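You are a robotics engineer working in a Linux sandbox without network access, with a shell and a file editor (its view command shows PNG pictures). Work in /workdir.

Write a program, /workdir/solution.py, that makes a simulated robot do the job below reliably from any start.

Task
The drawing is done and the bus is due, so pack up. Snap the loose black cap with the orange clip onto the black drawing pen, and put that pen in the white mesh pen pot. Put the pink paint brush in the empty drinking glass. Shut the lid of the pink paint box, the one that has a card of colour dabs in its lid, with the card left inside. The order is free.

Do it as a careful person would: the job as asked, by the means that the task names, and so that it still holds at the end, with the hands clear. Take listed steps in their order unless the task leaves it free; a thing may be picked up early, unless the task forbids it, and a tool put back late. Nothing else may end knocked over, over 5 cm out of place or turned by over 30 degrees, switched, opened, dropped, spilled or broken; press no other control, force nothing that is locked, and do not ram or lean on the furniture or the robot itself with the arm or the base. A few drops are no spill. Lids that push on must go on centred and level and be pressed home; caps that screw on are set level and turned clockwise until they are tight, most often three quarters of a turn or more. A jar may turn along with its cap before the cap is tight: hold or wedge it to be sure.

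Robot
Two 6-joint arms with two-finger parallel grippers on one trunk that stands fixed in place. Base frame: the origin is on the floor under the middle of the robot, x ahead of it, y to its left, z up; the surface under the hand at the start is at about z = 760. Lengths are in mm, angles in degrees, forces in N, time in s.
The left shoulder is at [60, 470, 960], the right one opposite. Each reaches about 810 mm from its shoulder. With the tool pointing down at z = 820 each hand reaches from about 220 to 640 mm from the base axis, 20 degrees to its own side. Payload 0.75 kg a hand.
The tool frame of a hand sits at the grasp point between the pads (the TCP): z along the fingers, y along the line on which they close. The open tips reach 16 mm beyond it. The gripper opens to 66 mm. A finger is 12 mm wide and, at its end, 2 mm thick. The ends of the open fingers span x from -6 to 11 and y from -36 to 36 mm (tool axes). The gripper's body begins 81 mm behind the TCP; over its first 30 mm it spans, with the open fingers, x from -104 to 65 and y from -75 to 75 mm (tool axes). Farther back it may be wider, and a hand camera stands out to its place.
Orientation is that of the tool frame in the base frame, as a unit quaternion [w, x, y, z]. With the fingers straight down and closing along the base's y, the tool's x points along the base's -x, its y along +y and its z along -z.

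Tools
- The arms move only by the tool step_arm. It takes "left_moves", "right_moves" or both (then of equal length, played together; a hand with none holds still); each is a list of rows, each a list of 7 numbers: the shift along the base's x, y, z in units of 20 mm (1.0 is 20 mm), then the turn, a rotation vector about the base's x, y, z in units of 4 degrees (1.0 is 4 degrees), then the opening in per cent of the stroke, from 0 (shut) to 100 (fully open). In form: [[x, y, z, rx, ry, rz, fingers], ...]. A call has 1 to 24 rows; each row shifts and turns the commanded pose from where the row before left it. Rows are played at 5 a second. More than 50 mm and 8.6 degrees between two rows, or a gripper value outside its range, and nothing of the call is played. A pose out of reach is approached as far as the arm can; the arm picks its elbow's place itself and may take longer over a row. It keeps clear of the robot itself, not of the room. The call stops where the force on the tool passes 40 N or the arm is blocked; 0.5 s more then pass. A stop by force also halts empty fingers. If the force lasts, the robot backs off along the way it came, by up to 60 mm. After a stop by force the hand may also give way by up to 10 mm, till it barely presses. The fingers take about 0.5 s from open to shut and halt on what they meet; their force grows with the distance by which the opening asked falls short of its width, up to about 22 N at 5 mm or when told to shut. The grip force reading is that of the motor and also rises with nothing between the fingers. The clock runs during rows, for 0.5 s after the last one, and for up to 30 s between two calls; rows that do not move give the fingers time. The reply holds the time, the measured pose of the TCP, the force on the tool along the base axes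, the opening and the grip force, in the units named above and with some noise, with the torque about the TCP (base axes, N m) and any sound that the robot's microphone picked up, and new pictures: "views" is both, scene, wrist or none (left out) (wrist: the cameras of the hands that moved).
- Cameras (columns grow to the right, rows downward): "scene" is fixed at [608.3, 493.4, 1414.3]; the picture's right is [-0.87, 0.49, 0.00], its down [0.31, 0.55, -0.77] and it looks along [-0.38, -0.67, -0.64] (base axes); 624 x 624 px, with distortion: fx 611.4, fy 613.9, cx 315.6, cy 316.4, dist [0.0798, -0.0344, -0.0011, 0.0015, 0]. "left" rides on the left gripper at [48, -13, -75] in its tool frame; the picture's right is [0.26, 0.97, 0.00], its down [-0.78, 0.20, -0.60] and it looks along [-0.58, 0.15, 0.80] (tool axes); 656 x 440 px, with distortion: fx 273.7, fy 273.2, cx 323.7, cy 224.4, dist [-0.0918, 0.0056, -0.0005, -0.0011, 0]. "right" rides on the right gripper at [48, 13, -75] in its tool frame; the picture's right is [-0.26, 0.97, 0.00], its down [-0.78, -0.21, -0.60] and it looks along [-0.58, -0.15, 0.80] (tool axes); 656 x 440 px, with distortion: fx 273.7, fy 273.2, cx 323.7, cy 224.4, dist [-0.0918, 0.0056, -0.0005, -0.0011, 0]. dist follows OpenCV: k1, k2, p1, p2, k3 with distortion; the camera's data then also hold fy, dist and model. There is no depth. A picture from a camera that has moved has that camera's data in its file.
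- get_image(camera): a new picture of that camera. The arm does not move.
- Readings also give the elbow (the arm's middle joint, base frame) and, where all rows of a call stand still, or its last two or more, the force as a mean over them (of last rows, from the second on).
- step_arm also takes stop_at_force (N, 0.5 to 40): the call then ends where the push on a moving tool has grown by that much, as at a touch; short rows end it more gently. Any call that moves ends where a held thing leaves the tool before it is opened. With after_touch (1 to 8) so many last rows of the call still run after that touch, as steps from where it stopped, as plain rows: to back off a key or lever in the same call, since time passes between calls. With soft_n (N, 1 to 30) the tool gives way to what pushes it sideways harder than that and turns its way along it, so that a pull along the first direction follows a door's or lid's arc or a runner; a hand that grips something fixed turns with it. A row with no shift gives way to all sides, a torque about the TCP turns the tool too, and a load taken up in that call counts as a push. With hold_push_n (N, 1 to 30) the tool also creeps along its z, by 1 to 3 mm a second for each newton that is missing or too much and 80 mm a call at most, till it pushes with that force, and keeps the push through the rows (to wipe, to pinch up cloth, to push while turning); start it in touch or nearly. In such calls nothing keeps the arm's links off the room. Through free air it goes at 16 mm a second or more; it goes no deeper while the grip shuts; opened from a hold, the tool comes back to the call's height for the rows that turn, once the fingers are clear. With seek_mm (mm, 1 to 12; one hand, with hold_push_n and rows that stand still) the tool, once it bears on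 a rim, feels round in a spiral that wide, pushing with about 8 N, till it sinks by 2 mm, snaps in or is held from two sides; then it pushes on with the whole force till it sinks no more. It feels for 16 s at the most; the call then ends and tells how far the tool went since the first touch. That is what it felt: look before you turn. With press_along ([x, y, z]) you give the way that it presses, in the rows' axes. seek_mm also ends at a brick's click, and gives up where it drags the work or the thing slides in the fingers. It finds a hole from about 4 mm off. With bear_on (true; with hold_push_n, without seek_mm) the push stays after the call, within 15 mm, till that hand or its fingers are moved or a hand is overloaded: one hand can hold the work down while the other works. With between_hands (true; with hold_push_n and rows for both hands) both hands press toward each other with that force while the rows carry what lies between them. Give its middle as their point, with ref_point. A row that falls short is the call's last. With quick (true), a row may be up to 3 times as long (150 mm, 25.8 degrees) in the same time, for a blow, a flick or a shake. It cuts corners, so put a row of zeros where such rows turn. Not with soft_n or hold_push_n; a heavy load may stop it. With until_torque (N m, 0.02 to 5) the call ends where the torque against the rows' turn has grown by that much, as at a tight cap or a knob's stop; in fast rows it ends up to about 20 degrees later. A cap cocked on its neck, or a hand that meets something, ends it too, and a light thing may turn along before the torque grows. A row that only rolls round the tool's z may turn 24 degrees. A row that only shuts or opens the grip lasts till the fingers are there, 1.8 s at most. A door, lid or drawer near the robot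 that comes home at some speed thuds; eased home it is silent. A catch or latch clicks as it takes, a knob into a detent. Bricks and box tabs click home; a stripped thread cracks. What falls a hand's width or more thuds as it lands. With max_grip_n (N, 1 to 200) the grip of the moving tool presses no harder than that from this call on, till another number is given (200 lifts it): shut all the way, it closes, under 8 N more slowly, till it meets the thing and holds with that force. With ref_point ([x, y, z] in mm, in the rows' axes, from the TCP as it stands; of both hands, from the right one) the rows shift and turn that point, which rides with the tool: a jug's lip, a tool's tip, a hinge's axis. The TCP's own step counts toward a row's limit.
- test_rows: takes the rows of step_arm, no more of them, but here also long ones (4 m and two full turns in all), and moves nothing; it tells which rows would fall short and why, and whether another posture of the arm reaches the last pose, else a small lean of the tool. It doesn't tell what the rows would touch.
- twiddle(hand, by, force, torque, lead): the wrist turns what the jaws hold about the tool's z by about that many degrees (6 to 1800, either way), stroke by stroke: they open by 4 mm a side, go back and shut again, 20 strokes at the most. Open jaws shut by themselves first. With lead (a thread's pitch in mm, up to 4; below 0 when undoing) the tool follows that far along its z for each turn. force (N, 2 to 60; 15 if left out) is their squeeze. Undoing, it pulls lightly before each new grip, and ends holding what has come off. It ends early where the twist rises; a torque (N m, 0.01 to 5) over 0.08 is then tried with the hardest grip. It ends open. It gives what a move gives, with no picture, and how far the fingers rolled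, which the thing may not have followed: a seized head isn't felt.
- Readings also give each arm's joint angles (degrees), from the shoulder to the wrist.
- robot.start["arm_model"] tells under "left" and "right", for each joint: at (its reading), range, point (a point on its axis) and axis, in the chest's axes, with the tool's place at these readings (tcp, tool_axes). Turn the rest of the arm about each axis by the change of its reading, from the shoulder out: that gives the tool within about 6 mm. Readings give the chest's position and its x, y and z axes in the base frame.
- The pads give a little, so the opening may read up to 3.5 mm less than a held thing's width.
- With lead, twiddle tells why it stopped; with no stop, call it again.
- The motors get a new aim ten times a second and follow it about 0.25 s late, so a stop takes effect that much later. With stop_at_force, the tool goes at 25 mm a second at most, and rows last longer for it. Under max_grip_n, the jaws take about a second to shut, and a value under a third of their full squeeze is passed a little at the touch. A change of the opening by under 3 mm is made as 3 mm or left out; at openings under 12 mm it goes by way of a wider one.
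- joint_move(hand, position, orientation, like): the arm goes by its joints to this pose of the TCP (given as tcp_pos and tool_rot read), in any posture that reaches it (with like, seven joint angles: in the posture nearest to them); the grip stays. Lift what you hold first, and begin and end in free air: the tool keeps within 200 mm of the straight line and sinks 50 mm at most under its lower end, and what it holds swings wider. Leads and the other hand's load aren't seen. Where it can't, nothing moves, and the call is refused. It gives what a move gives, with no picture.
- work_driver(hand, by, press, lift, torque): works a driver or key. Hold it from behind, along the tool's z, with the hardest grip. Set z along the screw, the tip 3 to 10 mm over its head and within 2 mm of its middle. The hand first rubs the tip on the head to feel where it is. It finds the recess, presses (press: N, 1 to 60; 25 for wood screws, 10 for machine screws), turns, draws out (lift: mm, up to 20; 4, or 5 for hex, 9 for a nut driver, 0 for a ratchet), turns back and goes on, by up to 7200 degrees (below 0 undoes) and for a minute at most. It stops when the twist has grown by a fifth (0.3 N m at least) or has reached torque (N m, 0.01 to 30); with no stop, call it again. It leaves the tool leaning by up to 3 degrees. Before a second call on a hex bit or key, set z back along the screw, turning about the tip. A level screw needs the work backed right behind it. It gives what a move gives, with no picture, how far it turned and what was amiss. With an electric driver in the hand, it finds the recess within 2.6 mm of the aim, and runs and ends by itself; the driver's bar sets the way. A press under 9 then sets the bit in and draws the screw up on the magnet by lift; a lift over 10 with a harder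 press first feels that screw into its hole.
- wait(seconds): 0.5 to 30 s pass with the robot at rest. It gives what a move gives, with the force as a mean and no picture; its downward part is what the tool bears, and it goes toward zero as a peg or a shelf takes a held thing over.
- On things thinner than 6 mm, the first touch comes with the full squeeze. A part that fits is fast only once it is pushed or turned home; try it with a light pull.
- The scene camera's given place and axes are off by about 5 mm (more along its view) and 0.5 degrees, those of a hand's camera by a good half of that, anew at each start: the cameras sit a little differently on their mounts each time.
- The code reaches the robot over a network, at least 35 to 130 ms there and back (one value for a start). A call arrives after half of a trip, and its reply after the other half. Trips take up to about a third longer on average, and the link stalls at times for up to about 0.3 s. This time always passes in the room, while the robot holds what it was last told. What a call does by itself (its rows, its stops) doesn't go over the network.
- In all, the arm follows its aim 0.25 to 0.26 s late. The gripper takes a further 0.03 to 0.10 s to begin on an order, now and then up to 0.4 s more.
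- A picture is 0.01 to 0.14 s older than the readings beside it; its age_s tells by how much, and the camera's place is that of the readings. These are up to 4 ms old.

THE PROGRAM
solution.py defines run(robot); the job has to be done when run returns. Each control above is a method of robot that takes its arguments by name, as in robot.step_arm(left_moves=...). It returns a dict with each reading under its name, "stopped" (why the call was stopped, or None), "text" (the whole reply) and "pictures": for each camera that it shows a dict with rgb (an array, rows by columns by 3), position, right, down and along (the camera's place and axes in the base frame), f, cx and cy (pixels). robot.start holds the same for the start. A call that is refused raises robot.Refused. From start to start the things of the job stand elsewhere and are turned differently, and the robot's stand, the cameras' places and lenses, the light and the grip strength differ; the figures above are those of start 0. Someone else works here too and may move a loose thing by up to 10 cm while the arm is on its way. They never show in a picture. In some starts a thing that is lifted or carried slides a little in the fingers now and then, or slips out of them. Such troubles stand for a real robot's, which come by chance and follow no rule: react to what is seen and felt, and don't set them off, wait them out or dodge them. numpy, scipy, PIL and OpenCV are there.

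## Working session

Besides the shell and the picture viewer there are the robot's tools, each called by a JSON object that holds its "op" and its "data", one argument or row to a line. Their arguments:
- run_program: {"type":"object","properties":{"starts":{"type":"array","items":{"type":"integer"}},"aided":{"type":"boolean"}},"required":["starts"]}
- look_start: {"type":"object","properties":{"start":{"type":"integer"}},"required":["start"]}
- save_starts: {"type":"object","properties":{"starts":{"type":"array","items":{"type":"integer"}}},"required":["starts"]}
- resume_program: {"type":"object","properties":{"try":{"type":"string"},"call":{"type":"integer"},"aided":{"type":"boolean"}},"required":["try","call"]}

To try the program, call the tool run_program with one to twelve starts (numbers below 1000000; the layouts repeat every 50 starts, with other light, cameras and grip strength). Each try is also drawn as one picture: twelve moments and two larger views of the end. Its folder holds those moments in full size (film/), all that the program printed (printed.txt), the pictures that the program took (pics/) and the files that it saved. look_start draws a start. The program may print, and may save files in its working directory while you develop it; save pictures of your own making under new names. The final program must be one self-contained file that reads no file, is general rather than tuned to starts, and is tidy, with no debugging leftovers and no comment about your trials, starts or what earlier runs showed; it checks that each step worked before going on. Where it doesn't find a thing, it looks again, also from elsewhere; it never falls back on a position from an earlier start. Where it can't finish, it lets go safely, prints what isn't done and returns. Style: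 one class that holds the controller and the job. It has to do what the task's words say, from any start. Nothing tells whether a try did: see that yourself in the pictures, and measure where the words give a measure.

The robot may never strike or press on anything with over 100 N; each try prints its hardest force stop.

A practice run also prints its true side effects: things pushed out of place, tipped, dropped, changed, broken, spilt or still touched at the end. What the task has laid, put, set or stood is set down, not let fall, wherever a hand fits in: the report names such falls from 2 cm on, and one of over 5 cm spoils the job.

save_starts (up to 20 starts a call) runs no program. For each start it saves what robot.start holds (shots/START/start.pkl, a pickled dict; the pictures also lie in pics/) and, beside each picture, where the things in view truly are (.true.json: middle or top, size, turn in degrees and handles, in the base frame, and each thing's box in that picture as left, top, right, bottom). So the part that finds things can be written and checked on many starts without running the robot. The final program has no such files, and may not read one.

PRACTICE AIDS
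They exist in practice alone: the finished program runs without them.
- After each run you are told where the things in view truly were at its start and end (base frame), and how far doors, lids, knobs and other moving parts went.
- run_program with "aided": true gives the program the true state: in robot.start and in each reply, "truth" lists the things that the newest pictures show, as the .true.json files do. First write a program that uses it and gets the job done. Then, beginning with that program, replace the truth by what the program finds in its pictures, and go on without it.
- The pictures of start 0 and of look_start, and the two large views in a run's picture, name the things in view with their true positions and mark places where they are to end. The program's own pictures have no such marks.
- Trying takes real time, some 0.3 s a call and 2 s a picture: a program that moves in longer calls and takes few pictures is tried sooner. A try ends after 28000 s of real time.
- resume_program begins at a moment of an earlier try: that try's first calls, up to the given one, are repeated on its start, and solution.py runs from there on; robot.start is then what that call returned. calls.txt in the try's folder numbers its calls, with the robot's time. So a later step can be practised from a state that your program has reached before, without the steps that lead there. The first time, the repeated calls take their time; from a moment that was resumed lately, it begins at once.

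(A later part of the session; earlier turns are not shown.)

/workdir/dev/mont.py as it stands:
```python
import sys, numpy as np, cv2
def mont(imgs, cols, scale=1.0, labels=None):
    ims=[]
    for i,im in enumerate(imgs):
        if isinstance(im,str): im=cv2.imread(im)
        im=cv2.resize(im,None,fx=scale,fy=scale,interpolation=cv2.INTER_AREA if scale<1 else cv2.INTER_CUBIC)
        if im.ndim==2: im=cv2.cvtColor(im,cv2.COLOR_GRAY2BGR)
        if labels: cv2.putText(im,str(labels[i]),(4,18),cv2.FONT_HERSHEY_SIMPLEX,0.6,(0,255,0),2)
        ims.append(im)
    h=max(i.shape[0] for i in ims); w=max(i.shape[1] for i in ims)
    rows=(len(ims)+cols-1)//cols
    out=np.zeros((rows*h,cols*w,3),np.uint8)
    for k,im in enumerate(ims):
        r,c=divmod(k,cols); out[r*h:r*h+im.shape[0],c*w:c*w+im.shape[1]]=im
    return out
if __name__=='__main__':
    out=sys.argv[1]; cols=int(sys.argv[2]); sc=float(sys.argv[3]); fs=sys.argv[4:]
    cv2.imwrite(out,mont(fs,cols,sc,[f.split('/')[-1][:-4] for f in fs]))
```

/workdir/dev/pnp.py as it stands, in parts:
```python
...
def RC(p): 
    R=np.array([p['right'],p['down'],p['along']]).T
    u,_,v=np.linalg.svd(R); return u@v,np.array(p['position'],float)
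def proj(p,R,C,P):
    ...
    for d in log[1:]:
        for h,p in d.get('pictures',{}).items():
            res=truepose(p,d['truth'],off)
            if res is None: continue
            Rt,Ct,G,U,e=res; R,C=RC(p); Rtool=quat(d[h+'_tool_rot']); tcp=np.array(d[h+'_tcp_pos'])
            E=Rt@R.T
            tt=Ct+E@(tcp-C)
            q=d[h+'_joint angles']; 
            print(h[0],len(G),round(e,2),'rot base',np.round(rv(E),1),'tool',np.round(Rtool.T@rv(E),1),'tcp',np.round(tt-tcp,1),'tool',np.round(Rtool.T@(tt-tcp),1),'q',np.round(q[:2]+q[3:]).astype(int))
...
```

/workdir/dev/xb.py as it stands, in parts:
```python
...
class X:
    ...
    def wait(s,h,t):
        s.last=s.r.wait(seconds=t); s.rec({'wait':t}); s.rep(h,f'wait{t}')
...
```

View /workdir/view/m0.png

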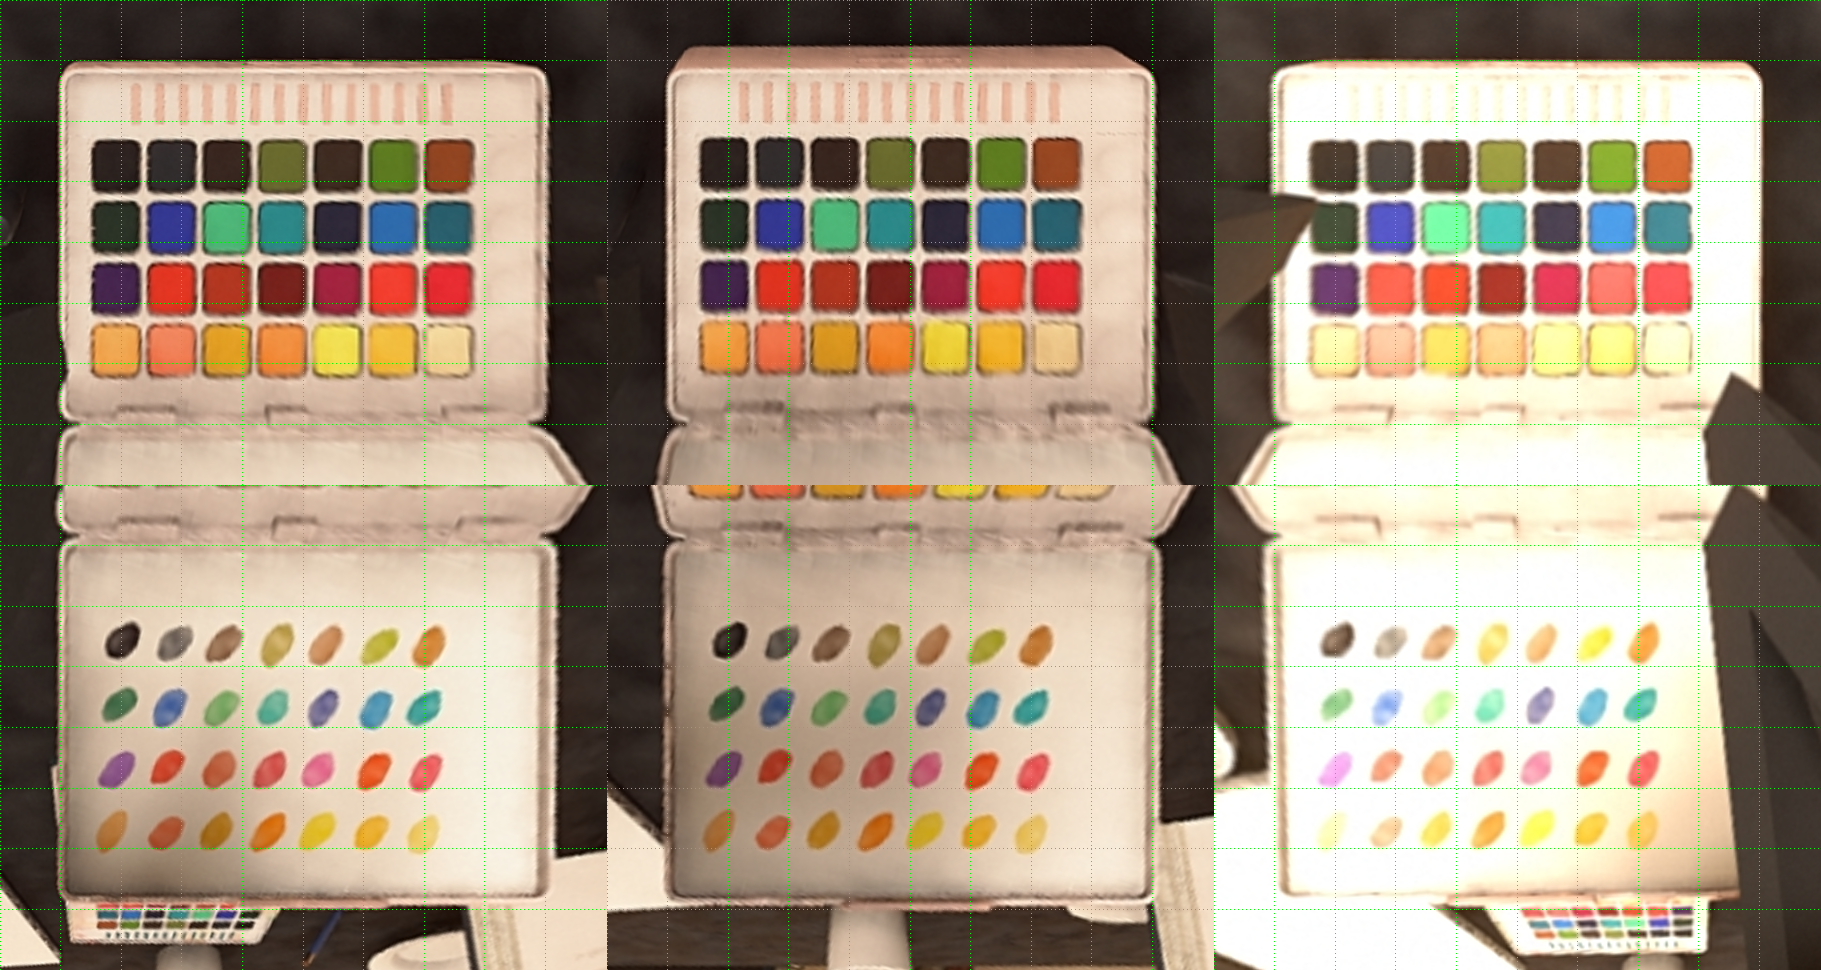

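```bash
cd /workdir
mkdir -p dev/parts; cat > dev/parts/00_head.py <<'E'
"""Packs up after drawing: caps the pen and puts it in the pen pot, stands the
paint brush in the glass and shuts the paint box.

Lengths are in mm and angles in degrees, in the robot's base frame.
"""
import itertools
from types import SimpleNamespace as Record

import cv2
import numpy as np
from scipy.optimize import least_squares
from scipy.spatial.transform import Rotation

HANDS = ("left", "right")
X, Y, Z = np.eye(3)
TABLE = 760.0

# The gripper: full opening, how far the tips reach past the TCP, and spheres
# (x, y, z, radius in tool axes) round one finger (y from its pad) and the body.
STROKE = 66.0
TIP = 16.0
FINGER = np.array([[0, 0, 9, 7], [0, 2, -2, 9], [0, 4, -16, 13], [0, 9, -34, 19],
                   [0, 15, -56, 27]], float)
BODY = np.array([[0, -48, -100, 34], [0, 0, -104, 36], [0, 48, -100, 34],
                 [48, 0, -88, 26], [-72, 0, -112, 38], [-40, 0, -135, 28],
                 [0, 0, -150, 40], [0, 0, -200, 44]], float)

# The paint box, in its own frame: origin on the table under the middle of the
# body, x towards the hinge.
BOX_HALF = np.array([60.0, 80.0])
BOX_HEIGHT = 22.0
LID_LENGTH = 121.0
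LID_THICK = 12.0
PANS = np.array([[-24.7 + 20.6 * row, -61.8 + 18.55 * column, 19.0]
                 for row in range(4) for column in range(7)])
PAN_COLOURS = np.array([list(bytes.fromhex(colour)) for colour in """
    2a201d 312c2c 36241d 69692d 3d2a20 5d7c1f 974721
    2a3226 333790 4db678 2b8788 2d2737 2d6aac 2a616f
    42234a de321f ae351e 76201a 9d223c f43c2b e4282e
    f09b42 ee7046 d8941e f1832d eccf37 f2b32d ebc488""".split()], float)
DAB_ROWS = (33.5, 53.5, 74.0, 94.5)
DAB_COLUMNS = -61.0 + 17.1 * np.arange(7)


class Trouble(Exception):
    """A step did not work out."""


def unit(vector):
    return vector / np.linalg.norm(vector)


def turn(axis, angle):
    """The rotation by an angle about a unit axis."""
    x, y, z = axis
    cross = np.array([[0, -z, y], [z, 0, -x], [-y, x, 0]])
    angle = np.radians(angle)
    return np.eye(3) + np.sin(angle) * cross + (1 - np.cos(angle)) * cross @ cross


def rotation(vector):
    return Rotation.from_rotvec(vector, degrees=True).as_matrix()


def rotation_vector(matrix):
    return Rotation.from_matrix(matrix).as_rotvec(degrees=True)


def heading(angle):
    """The level unit vector that points so many degrees left of ahead."""
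    return turn(Z, angle)[:, 0]


def bearing(vector):
    return np.degrees(np.arctan2(vector[1], vector[0]))


def angle_between(a, b):
    return np.degrees(np.arccos(np.clip(unit(a) @ unit(b), -1, 1)))


def frame(z, x):
    """Axes with this z and an x as near as can be to the one given."""
    z = unit(z)
    x = unit(x - z * (x @ z))
    return np.column_stack([x, np.cross(z, x), z])


def blur(image, sigma):
    return cv2.GaussianBlur(np.asarray(image, np.float32), (0, 0), sigma)


E
cat > dev/parts/10_arm.py <<'E'
class PackUp:
    """The controller and the job."""

    def __init__(self, robot):
        self.robot = robot
        self.state = robot.start
        self.random = np.random.default_rng(0)
        self.arm = {hand: self.describe_arm(hand) for hand in HANDS}
        for hand in HANDS:
            self.arm[hand].aim = self.motor_joints(hand)
        self.box = None
        self.things = {}

    # ------------------------------------------------------------ kinematics

    def describe_arm(self, hand):
        """An arm's dimensions and the state that its controller keeps."""
        model = self.state["arm_model"][hand]
        point = np.array(model["point"])
        upper = point[3] - point[1]
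        picture = self.state["pictures"][hand]
        tcp, axes = self.read_pose(hand)
        return Record(
            side=np.sign(model["axis"][0][2]),
            shoulder=point[1] + self.state["chest position"],
            upper=np.linalg.norm(upper),
            crank=angle_between(upper, Z) - model["at"][1],
            fore=np.linalg.norm(point[5] - point[3]),
            tool=np.linalg.norm(model["tcp"] - point[5]),
            limits=np.delete(np.array(model["range"]), 2, axis=0),
            lens=axes.T @ (picture["position"] - tcp),
            lens_axes=axes.T @ frame(picture["along"], picture["right"]),
            offset=np.zeros(6),     # true minus read joint angles
            mount=np.zeros(6),      # the camera's shift and turn on its mount
            aim=None,               # the commanded joint angles
            way=np.ones(6, int),    # the way each joint was last driven
            trim=np.zeros((2, 6)),  # learnt lead of the command, for each way
            opening=STROKE,
            load=None)

    def chain(self, hand, q):
        """Each joint's place and axis, then the TCP's place and axes."""
        arm = self.arm[hand]
        base = turn(Z, arm.side * q[0])
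        elbow = arm.shoulder + arm.upper * base @ turn(Y, q[1] + arm.crank)[:, 2]
        fore = base @ turn(Y, q[1] + q[2]) @ turn(Z, arm.side * q[3])
        wrist = elbow + arm.fore * fore[:, 2]
        tool = fore @ turn(Y, q[4]) @ turn(Z, arm.side * q[5])
        places = np.array([arm.shoulder, arm.shoulder, elbow, wrist, wrist, wrist])
        axes = np.array([arm.side * Z, base[:, 1], base[:, 1], arm.side * fore[:, 2],
                         fore[:, 1], arm.side * tool[:, 2]])
        return places, axes, wrist + arm.tool * tool[:, 2], tool

    def forward(self, hand, q):
        return self.chain(hand, q)[2:]

    def jacobian(self, hand, q):
        places, axes, tcp, _ = self.chain(hand, q)
        return np.vstack([np.radians(np.cross(axes, tcp - places)).T, axes.T])

    def inverse(self, hand, tcp, axes):
        """Joint angles for a pose, whether or not they are within the limits."""
        arm = self.arm[hand]
        wrist = tcp - arm.tool * axes[:, 2] - arm.shoulder
        span = np.linalg.norm(wrist)
        inner = [np.degrees(np.arccos(np.clip((a * a + span * span - b * b) / (2 * a * span), -1, 1)))
                 for a, b in ((arm.upper, arm.fore), (arm.fore, arm.upper))]
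        slope = angle_between(wrist, Z)
        shoulder = slope - inner[0] - arm.crank
        rest = (turn(Z, bearing(wrist)) @ turn(Y, slope + inner[1])).T @ axes
        return np.array([arm.side * bearing(wrist), shoulder, slope + inner[1] - shoulder,
                         arm.side * bearing(rest[:, 2]), angle_between(rest[:, 2], Z),
                         arm.side * bearing([-rest[2, 0], rest[2, 1]])])

    def joint_margin(self, hand, q):
        """Degrees left to the nearest limit, stretched elbow or straight wrist."""
        arm = self.arm[hand]
        low, high = arm.limits.T + [[4], [-4]]
        low[2] = arm.crank + 13
        low[4] = 14
        return min((q - low).min(), (high - q).min())

    def read_pose(self, hand):
        w, x, y, z = self.state[hand + "_tool_rot"]
        return np.array(self.state[hand + "_tcp_pos"]), Rotation.from_quat([x, y, z, w]).as_matrix()

    def motor_joints(self, hand):
        """The joint readings, refined by the finer reading of the tool's pose."""
        q = np.delete(self.state[hand + "_joint angles"], 2)
        tcp, axes = self.forward(hand, q)
        read_tcp, read_axes = self.read_pose(hand)
        weight = np.array([0.6, 0.6, 0.6, 1, 1, 1])
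        miss = np.r_[read_tcp - tcp, rotation_vector(read_axes @ axes.T)]
        system = np.vstack([weight[:, None] * self.jacobian(hand, q), np.eye(6)])
        return q + np.linalg.lstsq(system, np.r_[weight * miss, np.zeros(6)], rcond=None)[0]

    def joints(self, hand):
        return self.motor_joints(hand) + self.arm[hand].offset

    def pose(self, hand):
        return self.forward(hand, self.joints(hand))

    # ------------------------------------------------------------- clearance

    def hand_spheres(self, opening):
        """Spheres round the gripper, in tool axes; the fingers' come first."""
        finger = FINGER + [0, opening / 2, 0, 0]
        return np.vstack([finger, finger * [1, -1, 1, 1], BODY])

    def spheres(self, hand, q, opening=None, loaded=True):
        """Spheres round the gripper, the forearm and what the hand holds."""
        arm = self.arm[hand]
        places, _, tcp, axes = self.chain(hand, q)
        local = self.hand_spheres(arm.opening if opening is None else opening)
        if loaded and arm.load:
            along = np.linspace(0, arm.load.length, 12)[:, None]
            local = np.vstack([local, np.c_[arm.load.end + along * arm.load.axis, np.full(12, 6)]])
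        forearm = places[2] + np.linspace(0, 0.8, 5)[:, None] * (places[3] - places[2])
        return np.vstack([np.c_[tcp + local[:, :3] @ axes.T, local[:, 3]],
                          np.c_[forearm, np.full(5, 40)]])

    def room_gap(self, spheres, ignore=()):
        """Each sphere's distance from the nearest thing that stands on the table."""
        points = spheres[:, :3]
        gaps = [np.full(len(points), 500.0)]

        def block(local, half):
            outside = np.abs(local) - half
            return np.linalg.norm(np.maximum(outside, 0), axis=1) + np.minimum(outside.max(1), 0)

        for name, thing in self.things.items():
            if name not in ignore and thing.height > 15:
                local = np.c_[np.linalg.norm(points[:, :2] - thing.place[:2], axis=1),
                              points[:, 2] - TABLE]
                gaps.append(block(local, [thing.radius, thing.height]))
        if self.box and "box" not in ignore:
            local = (points - self.box.place) @ turn(Z, self.box.yaw)
            gaps.append(block(local, [*BOX_HALF, BOX_HEIGHT]))
            hinge, axes = self.lid_frame(self.box, self.box.lid)
            half = np.array([LID_LENGTH / 2, BOX_HALF[1], LID_THICK / 2])
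            gaps.append(block((points - hinge) @ axes - half * [-1, 0, 1], half))
        return np.min(gaps, axis=0) - spheres[:, 3]

    def clearance(self, hand, q, opening=None, ignore=(), loaded=True):
        """The least distance from an arm to the things, the table and the other arm.

        The fingers and their load may come down to the table; the rest stays
        above whatever low clutter lies on it.
        """
        own = self.spheres(hand, q, opening, loaded)
        gap = self.room_gap(own, ignore).min()
        bulky = own[own[:, 3] > 20]
        gap = min(gap, (bulky[:, 2] - bulky[:, 3]).min() - TABLE - 12)
        if "arm" not in ignore:
            other = self.other(hand)
            gap = min(gap, self.sphere_gap(own, self.spheres(other, self.arm[other].aim)))
        return gap

    @staticmethod
    def sphere_gap(a, b):
        apart = np.linalg.norm(a[:, None, :3] - b[None, :, :3], axis=2)
        return (apart - a[:, None, 3] - b[None, :, 3]).min()

    @staticmethod
    def other(hand):
        return HANDS[1 - HANDS.index(hand)]

    @staticmethod
    def lid_frame(box, angle):
        """The hinge's middle and the lid's axes: it runs along -x, z is its outside."""
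        axes = turn(Z, box.yaw)
        return box.place + axes @ [BOX_HALF[0], 0, BOX_HEIGHT], axes @ turn(Y, angle)

E
cat > dev/parts/20_move.py <<'E'
    # ---------------------------------------------------------------- motion

    def dead_band(self, hand, q):
        """How far each joint's command can turn back before the joint follows."""
        arm = self.arm[hand]
        reach = np.linalg.norm((self.chain(hand, q)[0][3] - arm.shoulder)[:2])
        return np.array([0.25, 0.0042 * reach, 0.8, 0.15, 0.25, 0.1])

    def lead(self, hand, q, way):
        """How far the command must be ahead of joints that slide this way (1 or 0)."""
        band = self.dead_band(hand, q)
        ahead = band / 2
        ahead[1] = 0.5
        return ahead - band * (1 - way) + self.arm[hand].trim[way, range(6)]

    def command(self, aims, openings=None, **options):
        """Sends rows that take the commanded joint angles through these lists."""
        openings = openings or {}
        count = max(len(path) for path in aims.values())
        rows = {}
        for hand, path in aims.items():
            arm = self.arm[hand]
            arm.opening = openings.get(hand, arm.opening)
            path = [arm.aim, *path] + [path[-1]] * (count - len(path))
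            poses = [self.forward(hand, q) for q in path]
            rows[hand] = [[*((tcp - tcp0) / 20), *(rotation_vector(axes @ axes0.T) / 4),
                           100 * arm.opening / STROKE]
                          for (tcp0, axes0), (tcp, axes) in zip(poses, poses[1:])]
            arm.aim = path[-1]
        for first in range(0, count, 24):
            moves = {hand + "_moves": np.array(rows[hand][first:first + 24]).tolist() for hand in rows}
            self.state = self.robot.step_arm(**moves, **options)
            if self.state["stopped"] or "out of reach" in self.state["text"]:
                for hand in aims:
                    self.arm[hand].aim = self.motor_joints(hand)
                return False
        return True

    def follow(self, paths, free=True, **options):
        """Drives arms along lists of true joint angles, making up for joint friction.

        In free air the lead that each joint turned out to need is learnt.
        """
        aims, before = {}, {}
        for hand, path in paths.items():
            arm = self.arm[hand]
            last = before[hand] = self.joints(hand)
            aim = arm.aim
            aims[hand] = []
            for q in path:
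                arm.way = np.where(abs(q - last) > 0.025, q > last, arm.way).astype(int)
                goal = q - arm.offset + self.lead(hand, q, arm.way)
                parts = self.row_count(hand, aim, goal, 45, 8)
                aims[hand] += list(np.linspace(aim, goal, parts + 1)[1:])
                last, aim = q, goal
        done = self.command(aims, **options)
        for hand, path in paths.items():
            if done and free:
                arm = self.arm[hand]
                q = self.joints(hand)
                short = path[-1] - q
                stuck = (abs(short) > 0.04) & (abs(q - before[hand]) < 0.3 * abs(short))
                short += stuck * np.sign(short) * 0.12 * self.dead_band(hand, q)
                arm.trim[arm.way, range(6)] += short
                arm.trim[1 - arm.way, range(6)] += short * [0.5, 0, 0, 0.8, 0.8, 0.8]
                arm.trim = np.clip(arm.trim, -2, 2)
        return done

    def row_count(self, hand, start, end, shift, twist):
        """How many rows of at most this shift and twist lie between two postures."""
        (tcp0, axes0), (tcp, axes) = self.forward(hand, start), self.forward(hand, end)
        return int(np.ceil(max(np.linalg.norm(tcp - tcp0) / shift,
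                               np.linalg.norm(rotation_vector(axes @ axes0.T)) / twist, 1e-6)))

    def sweep(self, hand, start, end):
        """An eased path in joint space."""
        marks = np.linspace(start, end, 7)
        count = max(self.row_count(hand, a, b, 30 / 6, 6.5 / 6) for a, b in zip(marks, marks[1:])) + 2
        speed = np.minimum(np.minimum(np.arange(count), np.arange(count)[::-1]) + 1, 3)
        return list(start + (np.cumsum(speed) / speed.sum())[:, None] * (end - start))

    def line(self, hand, start, end, step=10.0):
        """Joint angles along the straight line between two poses; None if out of reach."""
        shift, twist = end[0] - start[0], rotation_vector(end[1] @ start[1].T)
        count = int(max(np.linalg.norm(shift) / step, np.linalg.norm(twist) / 4)) + 1
        path = np.array([self.inverse(hand, start[0] + part * shift, rotation(part * twist) @ start[1])
                         for part in np.linspace(0, 1, count + 1)])
        if abs(np.diff(path, axis=0)).max() > 25 or min(self.joint_margin(hand, q) for q in path[1:]) < -3:
            return None
        return list(path[1:])

    def settle(self, hand, goal, tolerance=0.6):
        """Nudges an arm until it is at these joint angles; gives the miss that is left."""
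        tcp, axes = self.forward(hand, goal)
        for _ in range(10):
            now, now_axes = self.pose(hand)
            miss = np.linalg.norm(np.r_[tcp - now, rotation_vector(axes @ now_axes.T)])
            if miss < tolerance or not self.follow({hand: [goal]}):
                break
        return miss

    def glide(self, hand, tcp, axes=None, step=10.0, tolerance=None, **options):
        """Moves the tool in a straight line."""
        start = self.pose(hand)
        path = self.line(hand, start, (tcp, start[1] if axes is None else axes), step)
        if path is None:
            raise Trouble("a straight move is out of reach")
        done = self.follow({hand: path}, **options)
        if done and tolerance:
            self.settle(hand, path[-1], tolerance)
        return done

    def travel(self, hand, goal, tolerance=None, ignore=()):
        """Takes an arm to these joint angles by a way that is clear."""
        start = self.joints(hand)

        def gap(q):
            spheres = self.spheres(hand, q)
            return min(self.clearance(hand, q, ignore=ignore), (spheres[:, 2] - spheres[:, 3]).min() - TABLE - 20)

        def raised(q, lift):
            tcp, axes = self.forward(hand, q)
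            back = unit((self.arm[hand].shoulder - tcp) * [1, 1, 0])
            return self.inverse(hand, tcp + lift * (Z + 0.4 * back), axes)

        needed = min(25, gap(start) - 3, gap(goal) - 3)
        routes = [[]] + [[raised(start, up), raised(goal, down)]
                         for up, down in ((30, 80), (80, 30), (90, 90), (160, 160), (240, 240))]
        routes += [[raised((start + goal) / 2, 150) + self.random.normal(0, 15, 6)] for _ in range(60)]
        for route in routes:
            marks = [start, *route, goal]
            if all(self.joint_margin(hand, q) > 0 for q in route):
                path = [q for a, b in zip(marks, marks[1:]) for q in self.sweep(hand, a, b)]
                if all(gap(q) >= needed for q in path):
                    break
        else:
            raise Trouble("no clear way for the %s arm" % hand)
        if not self.follow({hand: path}):
            raise Trouble("the %s arm was stopped on its way" % hand)
        if tolerance:
            self.settle(hand, goal, tolerance)

    def relax(self, hand):
        """Brings the command to where the joints neither pull nor push."""
        arm = self.arm[hand]
        q = self.joints(hand)
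        middle = sum(self.lead(hand, q, np.full(6, way)) for way in (0, 1)) / 2
        goal = q - arm.offset + middle
        self.command({hand: list(np.linspace(arm.aim, goal, self.row_count(hand, arm.aim, goal, 20, 6) + 1)[1:])})

    def grip(self, hand, opening, rows=1, **options):
        """Sets the fingers; gives the width that they come to."""
        self.command({hand: [self.arm[hand].aim] * rows}, {hand: opening}, **options)
        return self.state[hand + "_grip_width"]

    def park(self, hand):
        arm = self.arm[hand]
        place = arm.shoulder + [190, 150 * arm.side, 150]
        self.travel(hand, self.inverse(hand, place, frame(-Z, -heading(35 * arm.side))))

E
cat > dev/parts/30_cam.py <<'E'
    # --------------------------------------------------------------- cameras

    def look(self, camera):
        """A new picture, with what is needed to place its camera."""
        picture = self.robot.get_image(camera=camera)["pictures"][camera]
        view = Record(camera=camera, rgb=picture["rgb"].astype(np.float32), picture=picture,
                      focal=np.array([picture["f"], picture["fy"]]),
                      middle=np.array([picture["cx"], picture["cy"]]),
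                      dist=np.array(picture["dist"], float))
        if camera in HANDS:
            self.state = self.robot.wait(seconds=0.5)
            view.q = self.motor_joints(camera)
            view.opening = self.state[camera + "_grip_width"]
        self.place_camera(view)
        return view

    def hand_camera(self, hand, q, mount=None):
        """Place and axes of a hand's camera at these true joint angles."""
        arm = self.arm[hand]
        mount = arm.mount if mount is None else mount
        tcp, axes = self.forward(hand, q)
        return (tcp + axes @ (arm.lens + arm.lens_axes @ mount[:3]),
                axes @ arm.lens_axes @ rotation(mount[3:]))

    def place_camera(self, view):
        if view.camera in HANDS:
            view.place, view.axes = self.hand_camera(view.camera, view.q + self.arm[view.camera].offset)
        else:
            view.place = np.array(view.picture["position"])
            view.axes = frame(view.picture["along"], view.picture["right"])

    @staticmethod
    def project(view, points, camera=None):
        """Pixels of points; those behind or far beside the camera go off the picture."""
        place, axes = camera or (view.place, view.axes)
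        local = (points - place) @ axes
        depth = local[..., 2]
        x, y = (local[..., i] / np.maximum(depth, 1e-3) for i in (0, 1))
        square = x * x + y * y
        k1, k2, p1, p2, k3 = view.dist
        radial = 1 + square * (k1 + square * (k2 + square * k3))
        bent = np.stack([x * radial + 2 * p1 * x * y + p2 * (square + 2 * x * x),
                         y * radial + p1 * (square + 2 * y * y) + 2 * p2 * x * y], axis=-1)
        return np.where(((depth > 1) & (square < 4.5))[..., None], bent * view.focal + view.middle, -1e4)

    @staticmethod
    def rays(view, pixels):
        matrix = np.array([[view.focal[0], 0, view.middle[0]], [0, view.focal[1], view.middle[1]], [0, 0, 1]])
        flat = cv2.undistortPointsIter(np.asarray(pixels, float).reshape(-1, 1, 2), matrix, view.dist,
                                       None, None, (cv2.TERM_CRITERIA_COUNT, 20, 0))[:, 0]
        rays = np.c_[flat, np.ones(len(flat))] @ view.axes.T
        return rays / np.linalg.norm(rays, axis=1, keepdims=True)

    def unproject(self, view, pixels, height):
        """The points at this height that the pixels show."""
        rays = self.rays(view, pixels)
        return view.place + rays * (height - view.place[2]) / rays[:, 2:]

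    def finger_mask(self, view, hand, opening):
        """1 where a hand's camera sees past its own fingers."""
        mask = np.ones(view.rgb.shape[:2], np.float32)
        camera = self.arm[hand].lens, self.arm[hand].lens_axes
        camera = camera[0] + camera[1] @ self.arm[hand].mount[:3], camera[1]
        for side in (-1, 1):
            outline = [[x, side * (opening / 2 + y), z]
                       for z, half, outer in ((TIP + 3, 9, 5), (-25, 20, 22), (-45, 26, 40), (-65, 26, 42))
                       for x in (-half, half) for y in (-2, outer)]
            edges = np.array([np.linspace(a, b, 8) for a, b in itertools.combinations(np.array(outline), 2)])
            pixels = self.project(view, edges.reshape(-1, 3), camera)
            cv2.fillConvexPoly(mask, cv2.convexHull(pixels[pixels[:, 0] > -5e3].astype(np.int32)), 0)
        return mask

    def sample(self, view, image, points):
        """An image's values where these points lie; zero off the picture."""
        pixels = self.project(view, points).astype(np.float32)
        flat = pixels.reshape(-1, pixels.shape[-2], 2)
        values = cv2.remap(image, flat, None, cv2.INTER_LINEAR)
        return values.reshape(pixels.shape[:-1] + image.shape[2:])

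    @staticmethod
    def level_grid(low, high, height, step):
        """Points of a level rectangle: rows run along x, columns along y."""
        x, y = np.meshgrid(np.arange(low[0], high[0], step), np.arange(low[1], high[1], step), indexing="ij")
        return np.stack([x, y, np.full_like(x, height)], axis=-1)

E
cat > dev/parts/40_box.py <<'E'
    # ------------------------------------------- the paint box and calibration

    def pan_template(self, yaw, step):
        """The tray of pans from above, as level_grid would show it, and its mask."""
        reach = 84.0
        local = self.level_grid([-reach] * 2, [reach + step / 2] * 2, 0.0, step / 2)[..., :2]
        local = local @ turn(Z, yaw)[:2, :2] + PANS.mean(0)[:2]
        offset = np.abs(local[:, :, None] - PANS[:, :2]) - [8.5, 7.5]
        nearest = offset.max(-1).argmin(-1)
        outside = offset.max(-1).min(-1)
        image = np.where((outside < 0)[..., None], PAN_COLOURS[nearest], 225)
        return blur(image, 1.2)[::2, ::2], (outside < 6)[::2, ::2].astype(np.float32)

    def pan_candidates(self, view, low, high, yaws):
        """Poses at which a view shows a tray of paint pans, the best first."""
        step = 3.0
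        grid = self.level_grid(low, high, TABLE + PANS[0, 2], step / 2)
        image = blur(self.sample(view, view.rgb, grid), 1.2)[::2, ::2]
        grid = grid[::2, ::2]
        image -= blur(image.mean(2), 5)[..., None]
        found = []
        for yaw in yaws:
            template, mask = self.pan_template(yaw, step)
            template -= (blur(template.mean(2) * mask, 5) / (blur(mask, 5) + 1e-6))[..., None]
            template = (template - template[mask > 0].mean(0)) * mask[..., None]
            energy = cv2.matchTemplate((image ** 2).sum(2), mask, cv2.TM_CCORR) + 300 * mask.sum()
            score = cv2.matchTemplate(image, template, cv2.TM_CCORR) / np.sqrt(energy * (template ** 2).sum())
            for _ in range(2):
                row, column = np.unravel_index(score.argmax(), score.shape)
                middle = grid[row + len(mask) // 2, column + len(mask) // 2]
                found.append(Record(score=score[row, column], yaw=yaw, lid=0.0,
                                    place=middle - turn(Z, yaw) @ PANS.mean(0)))
                score[max(row - 25, 0):row + 25, max(column - 25, 0):column + 25] = -1
        best = []
        for box in sorted(found, key=lambda box: -box.score):
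            if box.score > 0.3 and all(np.linalg.norm(box.place - kept.place) > 100 for kept in best):
                best.append(box)
        return best

    def pan_pixels(self, view, box):
        """Which pans a view shows and where, from a rough pose of the box in it."""
        darkest = blur(view.rgb.min(2), 0.6)
        tray = cv2.morphologyEx(darkest, cv2.MORPH_CLOSE, np.ones((41, 41), np.uint8))
        _, _, stats, centres = cv2.connectedComponentsWithStats(
            (darkest < 0.6 * tray).astype(np.uint8), connectivity=4)
        pans = box.place + PANS @ turn(Z, box.yaw).T
        camera = view.place, view.axes
        for tolerance in (0.45, 0.3, 0.15, 0.08):
            pixels = self.project(view, pans, camera)
            spans = np.stack([self.project(view, pans + turn(Z, box.yaw) @ side, camera) - pixels
                              for side in (17 * X, 15 * Y)], axis=-1)
            area = np.abs(np.linalg.det(spans)) + 1e-6
            apart = np.linalg.norm(pixels[:, None] - centres, axis=2)
            apart[np.abs(np.log(stats[:, 4] / area[:, None])) > 0.4] = np.inf
            good = apart.min(1) < tolerance * np.sqrt(area)
            if good.sum() < 12:
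                return None
            seen = centres[apart.argmin(1)[good]]

            def moved(change):
                twist = rotation(change[3:])
                return box.place + twist @ (view.place - box.place) + change[:3], twist @ view.axes

            change = least_squares(lambda change: (self.project(view, pans[good], moved(change)) - seen).ravel(),
                                   np.zeros(6), loss="soft_l1").x
            camera = moved(change)
        return Record(view=view, pans=PANS[good], pixels=seen)

    def sight_pans(self, view):
        """The pans as a view shows them, near where the box was last seen."""
        box = self.box
        yaws = box.yaw + np.arange(-9, 10, 3)
        for rough in self.pan_candidates(view, box.place - 150, box.place + 150, yaws)[:1]:
            return self.pan_pixels(view, rough)
        return None

    def calibration_postures(self, hand, count):
        """Postures, as unlike each other as can be, in which a hand's camera sees the pans."""
        arm = self.arm[hand]
        box_axes = turn(Z, self.box.yaw)
        target = self.box.place + box_axes @ PANS.mean(0)
        outward = bearing(target - arm.shoulder)
        postures = []
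        for _ in range(4000):
            yaw, pitch, roll, spin = self.random.uniform([-45, -10, -35, -110], [45, 60, 35, 110])
            axes = (turn(Z, outward + yaw) @ turn(X, roll) @ turn(Y, 180 - pitch) @ turn(Z, spin))
            sight = axes @ unit(np.array([-0.33, -0.12 * arm.side, 0.94]))
            tcp = target - sight * self.random.uniform(170, 300) - axes @ arm.lens
            q = self.inverse(hand, tcp, axes)
            if (sight[2] < -0.6 and (sight @ box_axes)[0] > -0.15 and tcp[2] > TABLE + 120
                    and abs(q[3]) < 130 and self.joint_margin(hand, q) > 4 and self.clearance(hand, q) > 45):
                postures.append(q)
                if len(postures) == 120:
                    break
        if len(postures) < count:
            raise Trouble("the %s hand can't get a view of the paint pans" % hand)
        postures = np.array(postures)
        scaled = postures * [2, 1.5, 1, 1, 1.5, 0.6]
        chosen = [0]
        while len(chosen) < count:
            chosen.append(np.linalg.norm(scaled[:, None] - scaled[chosen], axis=2).min(1).argmax())
        return sorted(postures[chosen], key=lambda q: q[5])

    def fit_calibration(self, sightings):
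        """Fits joint offsets, camera mounts and the box's pose; gives each sighting's miss."""
        spread = np.r_[np.tile([1.5] * 6 + [3, 3, 7] + [0.4] * 3, 2), 100, 100, 20]

        def misses(values):
            place, axes = np.r_[self.box.place[:2] + values[24:26], TABLE], turn(Z, self.box.yaw + values[26])
            result = []
            for sighting in sightings:
                view = sighting.view
                own = values[12 * HANDS.index(view.camera):][:12]
                camera = self.hand_camera(view.camera, view.q + own[:6], own[6:])
                result.append(self.project(view, place + sighting.pans @ axes.T, camera) - sighting.pixels)
            return result

        def residuals(values):
            # A shift of the whole grid in a picture is mostly play in the joints.
            parts = [np.r_[(miss - miss.mean(0)).ravel() / 0.25, miss.mean(0) / 0.4] for miss in misses(values)]
            return np.r_[np.concatenate(parts), values / spread]

        values = least_squares(residuals, np.zeros(27), x_scale=spread).x
        errors = [np.sqrt((miss ** 2).sum(1).mean()) for miss in misses(values)]
        return values, np.array(errors)

    def calibrate(self):
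        """Finds where the hands and their cameras truly are, with the pans as the target."""
        sightings = []
        for hand in HANDS:
            self.park(self.other(hand))
            for q in self.calibration_postures(hand, 9):
                self.travel(hand, q)
                sightings.append(self.sight_pans(self.look(hand)))
        self.park(HANDS[-1])
        sightings = [sighting for sighting in sightings if sighting]
        while True:
            if min(sum(s.view.camera == hand for s in sightings) for hand in HANDS) < 5:
                raise Trouble("too few good views of the paint pans")
            values, errors = self.fit_calibration(sightings)
            if errors.max() < 2.5:
                break
            sightings.pop(errors.argmax())
        for hand, own in zip(HANDS, values[:24].reshape(2, 12)):
            self.arm[hand].offset, self.arm[hand].mount = own[:6], own[6:]
        self.box.place = np.r_[self.box.place[:2] + values[24:26], TABLE]
        self.box.yaw += values[26]
        return sightings, errors

E
cat > dev/build.sh <<'E'
#!/bin/bash
cd /workdir/dev; cat parts/*.py > core.py; python3 -c "import core"
E
chmod +x dev/build.sh; dev/build.sh
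cat > dev/exp.py <<'E'
import sys, pickle, time, traceback; sys.path.insert(0,'/workdir/dev')
from core import *
np.set_printoptions(precision=2,suppress=True,linewidth=160)
LOG=None
def log(*a):
    global LOG
    if LOG is None: LOG=open('out.txt','w')
    print(*a,file=LOG,flush=True)
class Spy:
    """wraps the robot: counts calls, logs sounds and stops"""
    def __init__(s,robot): s.r=robot; s.start=robot.start; s.Refused=robot.Refused; s.n=0; s.truth={}; s.note(robot.start)
    def note(s,d):
        for t in d.get('truth') or []: s.truth[t['name']]=t
    def __getattr__(s,name):
        f=getattr(s.r,name)
        def g(**k):
            d=f(**k); s.n+=1; s.note(d); s.last=d
            ex=[l for l in d['text'].split('\n') if not l.startswith(('t:','left_','right_','chest','right joints','left joints','stops so','truth'))]
            if ex and name!='get_image': log('  [call',s.n,'t',d.get('t'),']',' | '.join(ex)[:300])
            return d
        return g
def T(job,key):
    return [t for n,t in job.robot.truth.items() if key in n][0]
def truth_world(job):
    lid=T(job,'box lid'); job.box=Record(place=np.array(lid['pivot'])-[60,80,22],yaw=0.,lid=lid['now'])
    for n,k,r,h in (('pot','pen pot',41,98),('glass','drinking glass',38,105)):
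        job.things[n]=Record(place=np.r_[T(job,k)['centre'][:2],TABLE],radius=r,height=h)
    job.things['cap']=Record(place=job.box.place+[-10,-101,0],radius=7,height=37)
def dump(obj,name):
    def strip(o):
        if isinstance(o,Record):
            d=dict(vars(o))
            if 'rgb' in d: d['rgb']=d['rgb'].astype(np.uint8); d['picture']={k:v for k,v in d['picture'].items() if k!='rgb'}
            return Record(**{k:strip(v) for k,v in d.items()})
        if isinstance(o,(list,tuple)): return [strip(x) for x in o]
        if isinstance(o,dict): return {k:strip(v) for k,v in o.items()}
        return o
    pickle.dump(strip(obj),open(name,'wb'))
E
cat > solution.py <<'E'
import sys; sys.path.insert(0,'/workdir/dev')
from exp import *
def run(robot):
    job=PackUp(Spy(robot)); truth_world(job); true=job.box.place.copy()
    log(robot.get_image(camera='left').keys())
    s,e=job.calibrate()
    log('n',len(s),[len(x.pans) for x in s],e)
    for h in HANDS: log(h,job.arm[h].offset,job.arm[h].mount)
    log('box err',job.box.place-true,job.box.yaw,'t',job.state['t'],job.robot.n)
    dump(dict(s=s,arm=job.arm,true=true,box=job.box),'cal.pkl')
    rng=np.random.default_rng(0); h='right'
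    for k in range(10):
        p=np.array([380,-130,930.])+(rng.uniform(-1,1,3)*[40,40,20][0] if k%2==0 else 0)
        if k%2: p=job.pose(h)[0]+rng.uniform(-3,3,3)
        q=job.inverse(h,p,frame(-Z,-Y)); n=job.robot.n
        job.travel(h,q) if k%2==0 else None
        ms=[]
        for i in range(7):
            ms.append(np.linalg.norm(job.pose(h)[0]-p)); job.follow({h:[q]})
        log(k,np.array(ms),job.pose(h)[0]-p,job.arm[h].trim[:,1:3].ravel())
    job.look('scene')
E
```

```text
(no output)
```

{"op": "run_program", "data": {
  "starts": [0,16],
  "aided": true
}}

```text
start 0: the program crashed; ended at 99 s after 53 calls; force stops 1, the hardest at 40 N; side effects: orange slice was pushed out of place; picture: runs/006_start0/film.png
truly, at the start (base frame, mm): black drawing pen middle [480.0, -103.0, 765.0], turned 0.0 degrees; pen pot middle [560.0, -130.0, 809.0], turned -90.0 degrees; round paint brush middle [390.0, -248.0, 763.0], turned -69.0 degrees; drinking glass middle [484.0, -276.0, 813.0], turned 173.0 degrees; new paint box lid middle [489.0, 80.0, 836.0], turned to 112.7 degrees (shut 0.0, open 185.0); new umber paint pan middle [375.0, 92.0, 775.0], turned -90.0 degrees; new olive paint pan middle [375.0, 74.0, 775.0], turned -90.0 degrees; new sap green paint pan middle [375.0, 111.0, 775.0], turned -90.0 degrees; new sepia paint pan middle [375.0, 55.0, 775.0], turned -90.0 degrees; new sienna paint pan middle [375.0, 130.0, 775.0], turned -90.0 degrees; colour swatch card middle [487.0, 80.0, 834.0], turned -90.0 degrees; new slate paint pan middle [375.0, 37.0, 775.0], turned -90.0 degrees; new indigo paint pan middle [396.0, 92.0, 775.0], turned -90.0 degrees; new turquoise paint pan middle [396.0, 74.0, 775.0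], turned -90.0 degrees; new black paint pan middle [375.0, 18.0, 775.0], turned -90.0 degrees; new sky blue paint pan middle [396.0, 111.0, 775.0], turned -90.0 degrees
truly, at the end (base frame, mm): black drawing pen middle [480.0, -103.0, 765.0], turned 0.0 degrees; pen pot middle [560.0, -130.0, 809.0], turned -90.0 degrees; round paint brush middle [390.0, -248.0, 763.0], turned -69.0 degrees; drinking glass middle [484.0, -276.0, 813.0], turned 173.0 degrees; new paint box lid middle [489.0, 80.0, 836.0], turned to 112.7 degrees (shut 0.0, open 185.0); new sepia paint pan middle [375.0, 55.0, 775.0], turned -90.0 degrees; new olive paint pan middle [375.0, 74.0, 775.0], turned -90.0 degrees; new slate paint pan middle [375.0, 37.0, 775.0], turned -90.0 degrees; new umber paint pan middle [375.0, 92.0, 775.0], turned -90.0 degrees; new black paint pan middle [375.0, 18.0, 775.0], turned -90.0 degrees; new sap green paint pan middle [375.0, 111.0, 775.0], turned -90.0 degrees; new mint green paint pan middle [396.0, 55.0, 775.0], turned -90.0 degrees; new turquoise paint pan middle [396.0, 74.0, 775.0], turned -90.0 degrees; new sienna paint pan middle [375.0, 130.0, 775.0], turned -90.0 degrees; new cobalt paint pan middle [396.0, 37.0, 775.0], turned -90.0 degrees; new indigo paint pan middle [396.0, 92.0, 775.0], turned -90.0 degrees
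truly, parts that move: new paint box lid turns from 0 (shut) to 185 (open) degrees: 112.7 at the start, 112.7 to 112.7 on the way, 112.7 at the end
Traceback (most recent call last):
  File "solution.py", line 6, in run
    s,e=job.calibrate()
        ~~~~~~~~~~~~~^^
  File "/workdir/dev/core.py", line 643, in calibrate
    self.travel(hand, q)
    ~~~~~~~~~~~^^^^^^^^^
  File "/workdir/dev/core.py", line 404, in travel
    raise Trouble("the %s arm was stopped on its way" % hand)
core.Trouble: the right arm was stopped on its way

start 16: the program ran to its end; ended at 198 s after 143 calls; force stops 0; side effects: none; picture: runs/006_start16/film.png
truly, at the start (base frame, mm): black drawing pen middle [530.0, 97.0, 765.0], turned 0.0 degrees; pen pot middle [593.0, 52.0, 809.0], turned -97.0 degrees; round paint brush middle [421.0, -73.0, 763.0], turned -31.0 degrees; drinking glass middle [535.0, -204.0, 813.0], turned -168.0 degrees; new paint box lid middle [539.0, 280.0, 836.0], turned to 112.7 degrees (shut 0.0, open 185.0); colour swatch card middle [537.0, 280.0, 834.0], turned -90.0 degrees; new slate paint pan middle [425.0, 237.0, 775.0], turned -90.0 degrees; new black paint pan middle [425.0, 218.0, 775.0], turned -90.0 degrees; new sepia paint pan middle [425.0, 255.0, 775.0], turned -90.0 degrees; black pen cap middle [440.0, 179.0, 778.0], turned -90.0 degrees; new olive paint pan middle [425.0, 274.0, 775.0], turned -90.0 degrees; new cobalt paint pan middle [446.0, 237.0, 775.0], turned -90.0 degrees; new deep green paint pan middle [446.0, 218.0, 775.0], turned -90.0 degrees; new umber paint pan middle [425.0, 292.0, 775.0], turned -90.0 degrees; new mint green paint pan middle [446.0, 255.0, 775.0], turned -90.0 degrees;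 new turquoise paint pan middle [446.0, 274.0, 775.0], turned -90.0 degrees
truly, at the end (base frame, mm): black drawing pen middle [530.0, 97.0, 765.0], turned 0.0 degrees; pen pot middle [593.0, 52.0, 809.0], turned -97.0 degrees; round paint brush middle [421.0, -73.0, 763.0], turned -31.0 degrees; drinking glass middle [535.0, -204.0, 813.0], turned -168.0 degrees; new paint box lid middle [539.0, 280.0, 836.0], turned to 112.7 degrees (shut 0.0, open 185.0); desk lamp plug middle [440.0, -210.0, 772.0], turned -90.0 degrees; desk lamp cord middle [390.0, -331.0, 767.0]; black pen cap middle [440.0, 179.0, 778.0], turned -90.0 degrees; new sap green paint pan middle [425.0, 311.0, 775.0], turned -90.0 degrees; new sienna paint pan middle [425.0, 330.0, 775.0], turned -90.0 degrees; new umber paint pan middle [425.0, 292.0, 775.0], turned -90.0 degrees; new olive paint pan middle [425.0, 274.0, 775.0], turned -90.0 degrees; new sepia paint pan middle [425.0, 255.0, 775.0], turned -90.0 degrees; new slate paint pan middle [425.0, 237.0, 775.0], turned -90.0 degrees; new sky blue paint pan middle [446.0, 311.0, 775.0], turned -90.0 degrees; new teal paint pan middle [446.0, 330.0, 775.0], turned -90.0 degrees
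truly, parts that move: new paint box lid turns from 0 (shut) to 185 (open) degrees: 112.7 at the start, 112.7 to 112.7 on the way, 112.7 at the end
```

```bash
cd /workdir; cat runs/006_*/out.txt
```

```text
dict_keys(['stopped', 'text', 'taken', 'truth', 'pictures'])
  [call 18 t 40.1 ] the left forearm leant on something, up to 37 N | hardest press of base, trunk or arm so far: 37 N
  [call 20 t 41.2 ] the left forearm leant on something, up to 37 N | hardest press of base, trunk or arm so far: 37 N
  [call 21 t 44.3 ] the left forearm leant on something, up to 37 N | hardest press of base, trunk or arm so far: 37 N
  [call 23 t 45.4 ] hardest press of base, trunk or arm so far: 37 N
  [call 24 t 48.5 ] hardest press of base, trunk or arm so far: 37 N
  [call 26 t 49.6 ] hardest press of base, trunk or arm so far: 37 N
  [call 27 t 52.1 ] hardest press of base, trunk or arm so far: 37 N
  [call 29 t 53.2 ] hardest press of base, trunk or arm so far: 37 N
  [call 30 t 57.0 ] hardest press of base, trunk or arm so far: 37 N
  [call 32 t 58.1 ] hardest press of base, trunk or arm so far: 37 N
  [call 33 t 63.6 ] hardest press of base, trunk or arm so far: 37 N
  [call 34 t 69.2 ] hardest press of base, trunk or arm so far: 37 N
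  [call 35 t 74.6 ] hardest press of base, trunk or arm so far: 37 N
  [call 36 t 75.3 ] hardest press of base, trunk or arm so far: 37 N
  [call 38 t 76.4 ] hardest press of base, trunk or arm so far: 37 N
  [call 39 t 82.2 ] hardest press of base, trunk or arm so far: 37 N
  [call 40 t 84.0 ] hardest press of base, trunk or arm so far: 37 N
  [call 42 t 85.0 ] hardest press of base, trunk or arm so far: 37 N
  [call 43 t 88.1 ] hardest press of base, trunk or arm so far: 37 N
  [call 45 t 89.3 ] hardest press of base, trunk or arm so far: 37 N
  [call 46 t 92.0 ] hardest press of base, trunk or arm so far: 37 N
  [call 48 t 93.1 ] hardest press of base, trunk or arm so far: 37 N
  [call 49 t 96.5 ] hardest press of base, trunk or arm so far: 37 N
  [call 51 t 97.6 ] hardest press of base, trunk or arm so far: 37 N
  [call 52 t 99.0 ] hardest press of base, trunk or arm so far: 37 N | stopped in row 3 (right hand): the force on the tool passed its limit at 40 N (the readings are from after the stop); the commanded pose is now the measured one
dict_keys(['stopped', 'text', 'taken', 'truth', 'pictures'])
n 17 [23, 25, 26, 22, 27, 26, 21, 23, 22, 21, 17, 22, 23, 20, 23, 25, 27] [0.88 0.82 0.43 0.52 1.49 0.96 0.55 0.53 0.32 0.24 0.55 0.8  0.34 0.72 0.71 0.91 0.7 ]
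left [ 2.26  0.24 -0.38 -4.53 -1.26  0.89] [-1.83  0.78 -1.25 -0.12 -0.06 -0.09]
right [-1.41  0.41 -0.14  2.14  1.61  1.92] [ 1.81  0.02 -2.43  0.27 -0.22 -0.03]
box err [ 2.83 -2.11  0.  ] -0.4866349426543217 t 131.7 66
0 [7.65 5.27 0.28 1.03 2.67 2.61 1.05] [-0.3  -1.04 -0.67] [-0.15  0.4   0.    0.43]
1 [4.25 1.7  0.96 1.35 0.6  0.67 0.99] [-0.84 -0.28  0.1 ] [-0.2   0.55 -0.12  0.65]
2 [1.26 2.3  1.46 3.45 1.24 1.21 0.81] [-1.03 -2.37  2.47] [-0.5   1.33 -0.5   1.44]
3 [4.39 2.42 0.38 2.74 2.22 3.24 1.15] [0.46 0.63 0.63] [-0.75  1.16 -0.33  1.35]
4 [1.66 4.03 2.34 2.24 2.33 2.57 3.51] [-0.33 -1.48 -0.35] [-1.21  1.87 -0.49  1.38]
5 [2.93 5.63 5.52 8.48 2.29 0.62 2.57] [-0.25 -0.34  0.76] [-0.83  1.36 -0.53  1.11]
6 [3.82 4.06 4.6  7.93 1.84 2.63 3.51] [-0.39 -0.31  1.55] [0.16 0.76 0.23 0.38]
7 [2.63 1.55 1.35 2.31 1.24 0.94 1.6 ] [0.66 0.93 0.69] [-0.07  0.89  0.36  0.32]
8 [2.62 1.91 2.25 1.47 9.63 3.13 1.65] [-0.49  0.22 -0.04] [-1.03  1.33 -0.38  0.93]
9 [3.22 3.69 3.34 1.97 1.16 3.39 1.84] [-0.34 -1.53  1.  ] [-0.69  1.43 -0.36  1.37]
```

```bash
cd /workdir; ls runs/006_start0/film; cd runs/006_start0/film; python3 /workdir/dev/mont.py /workdir/view/m0.png 4 0.62 *.png
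```

```text
00_0s.png
01_8s.png
02_22s.png
03_28s.png
04_38s.png
05_50s.png
06_57s.png
07_69s.png
08_75s.png
09_82s.png
10_96s.png
11_99s.png
```

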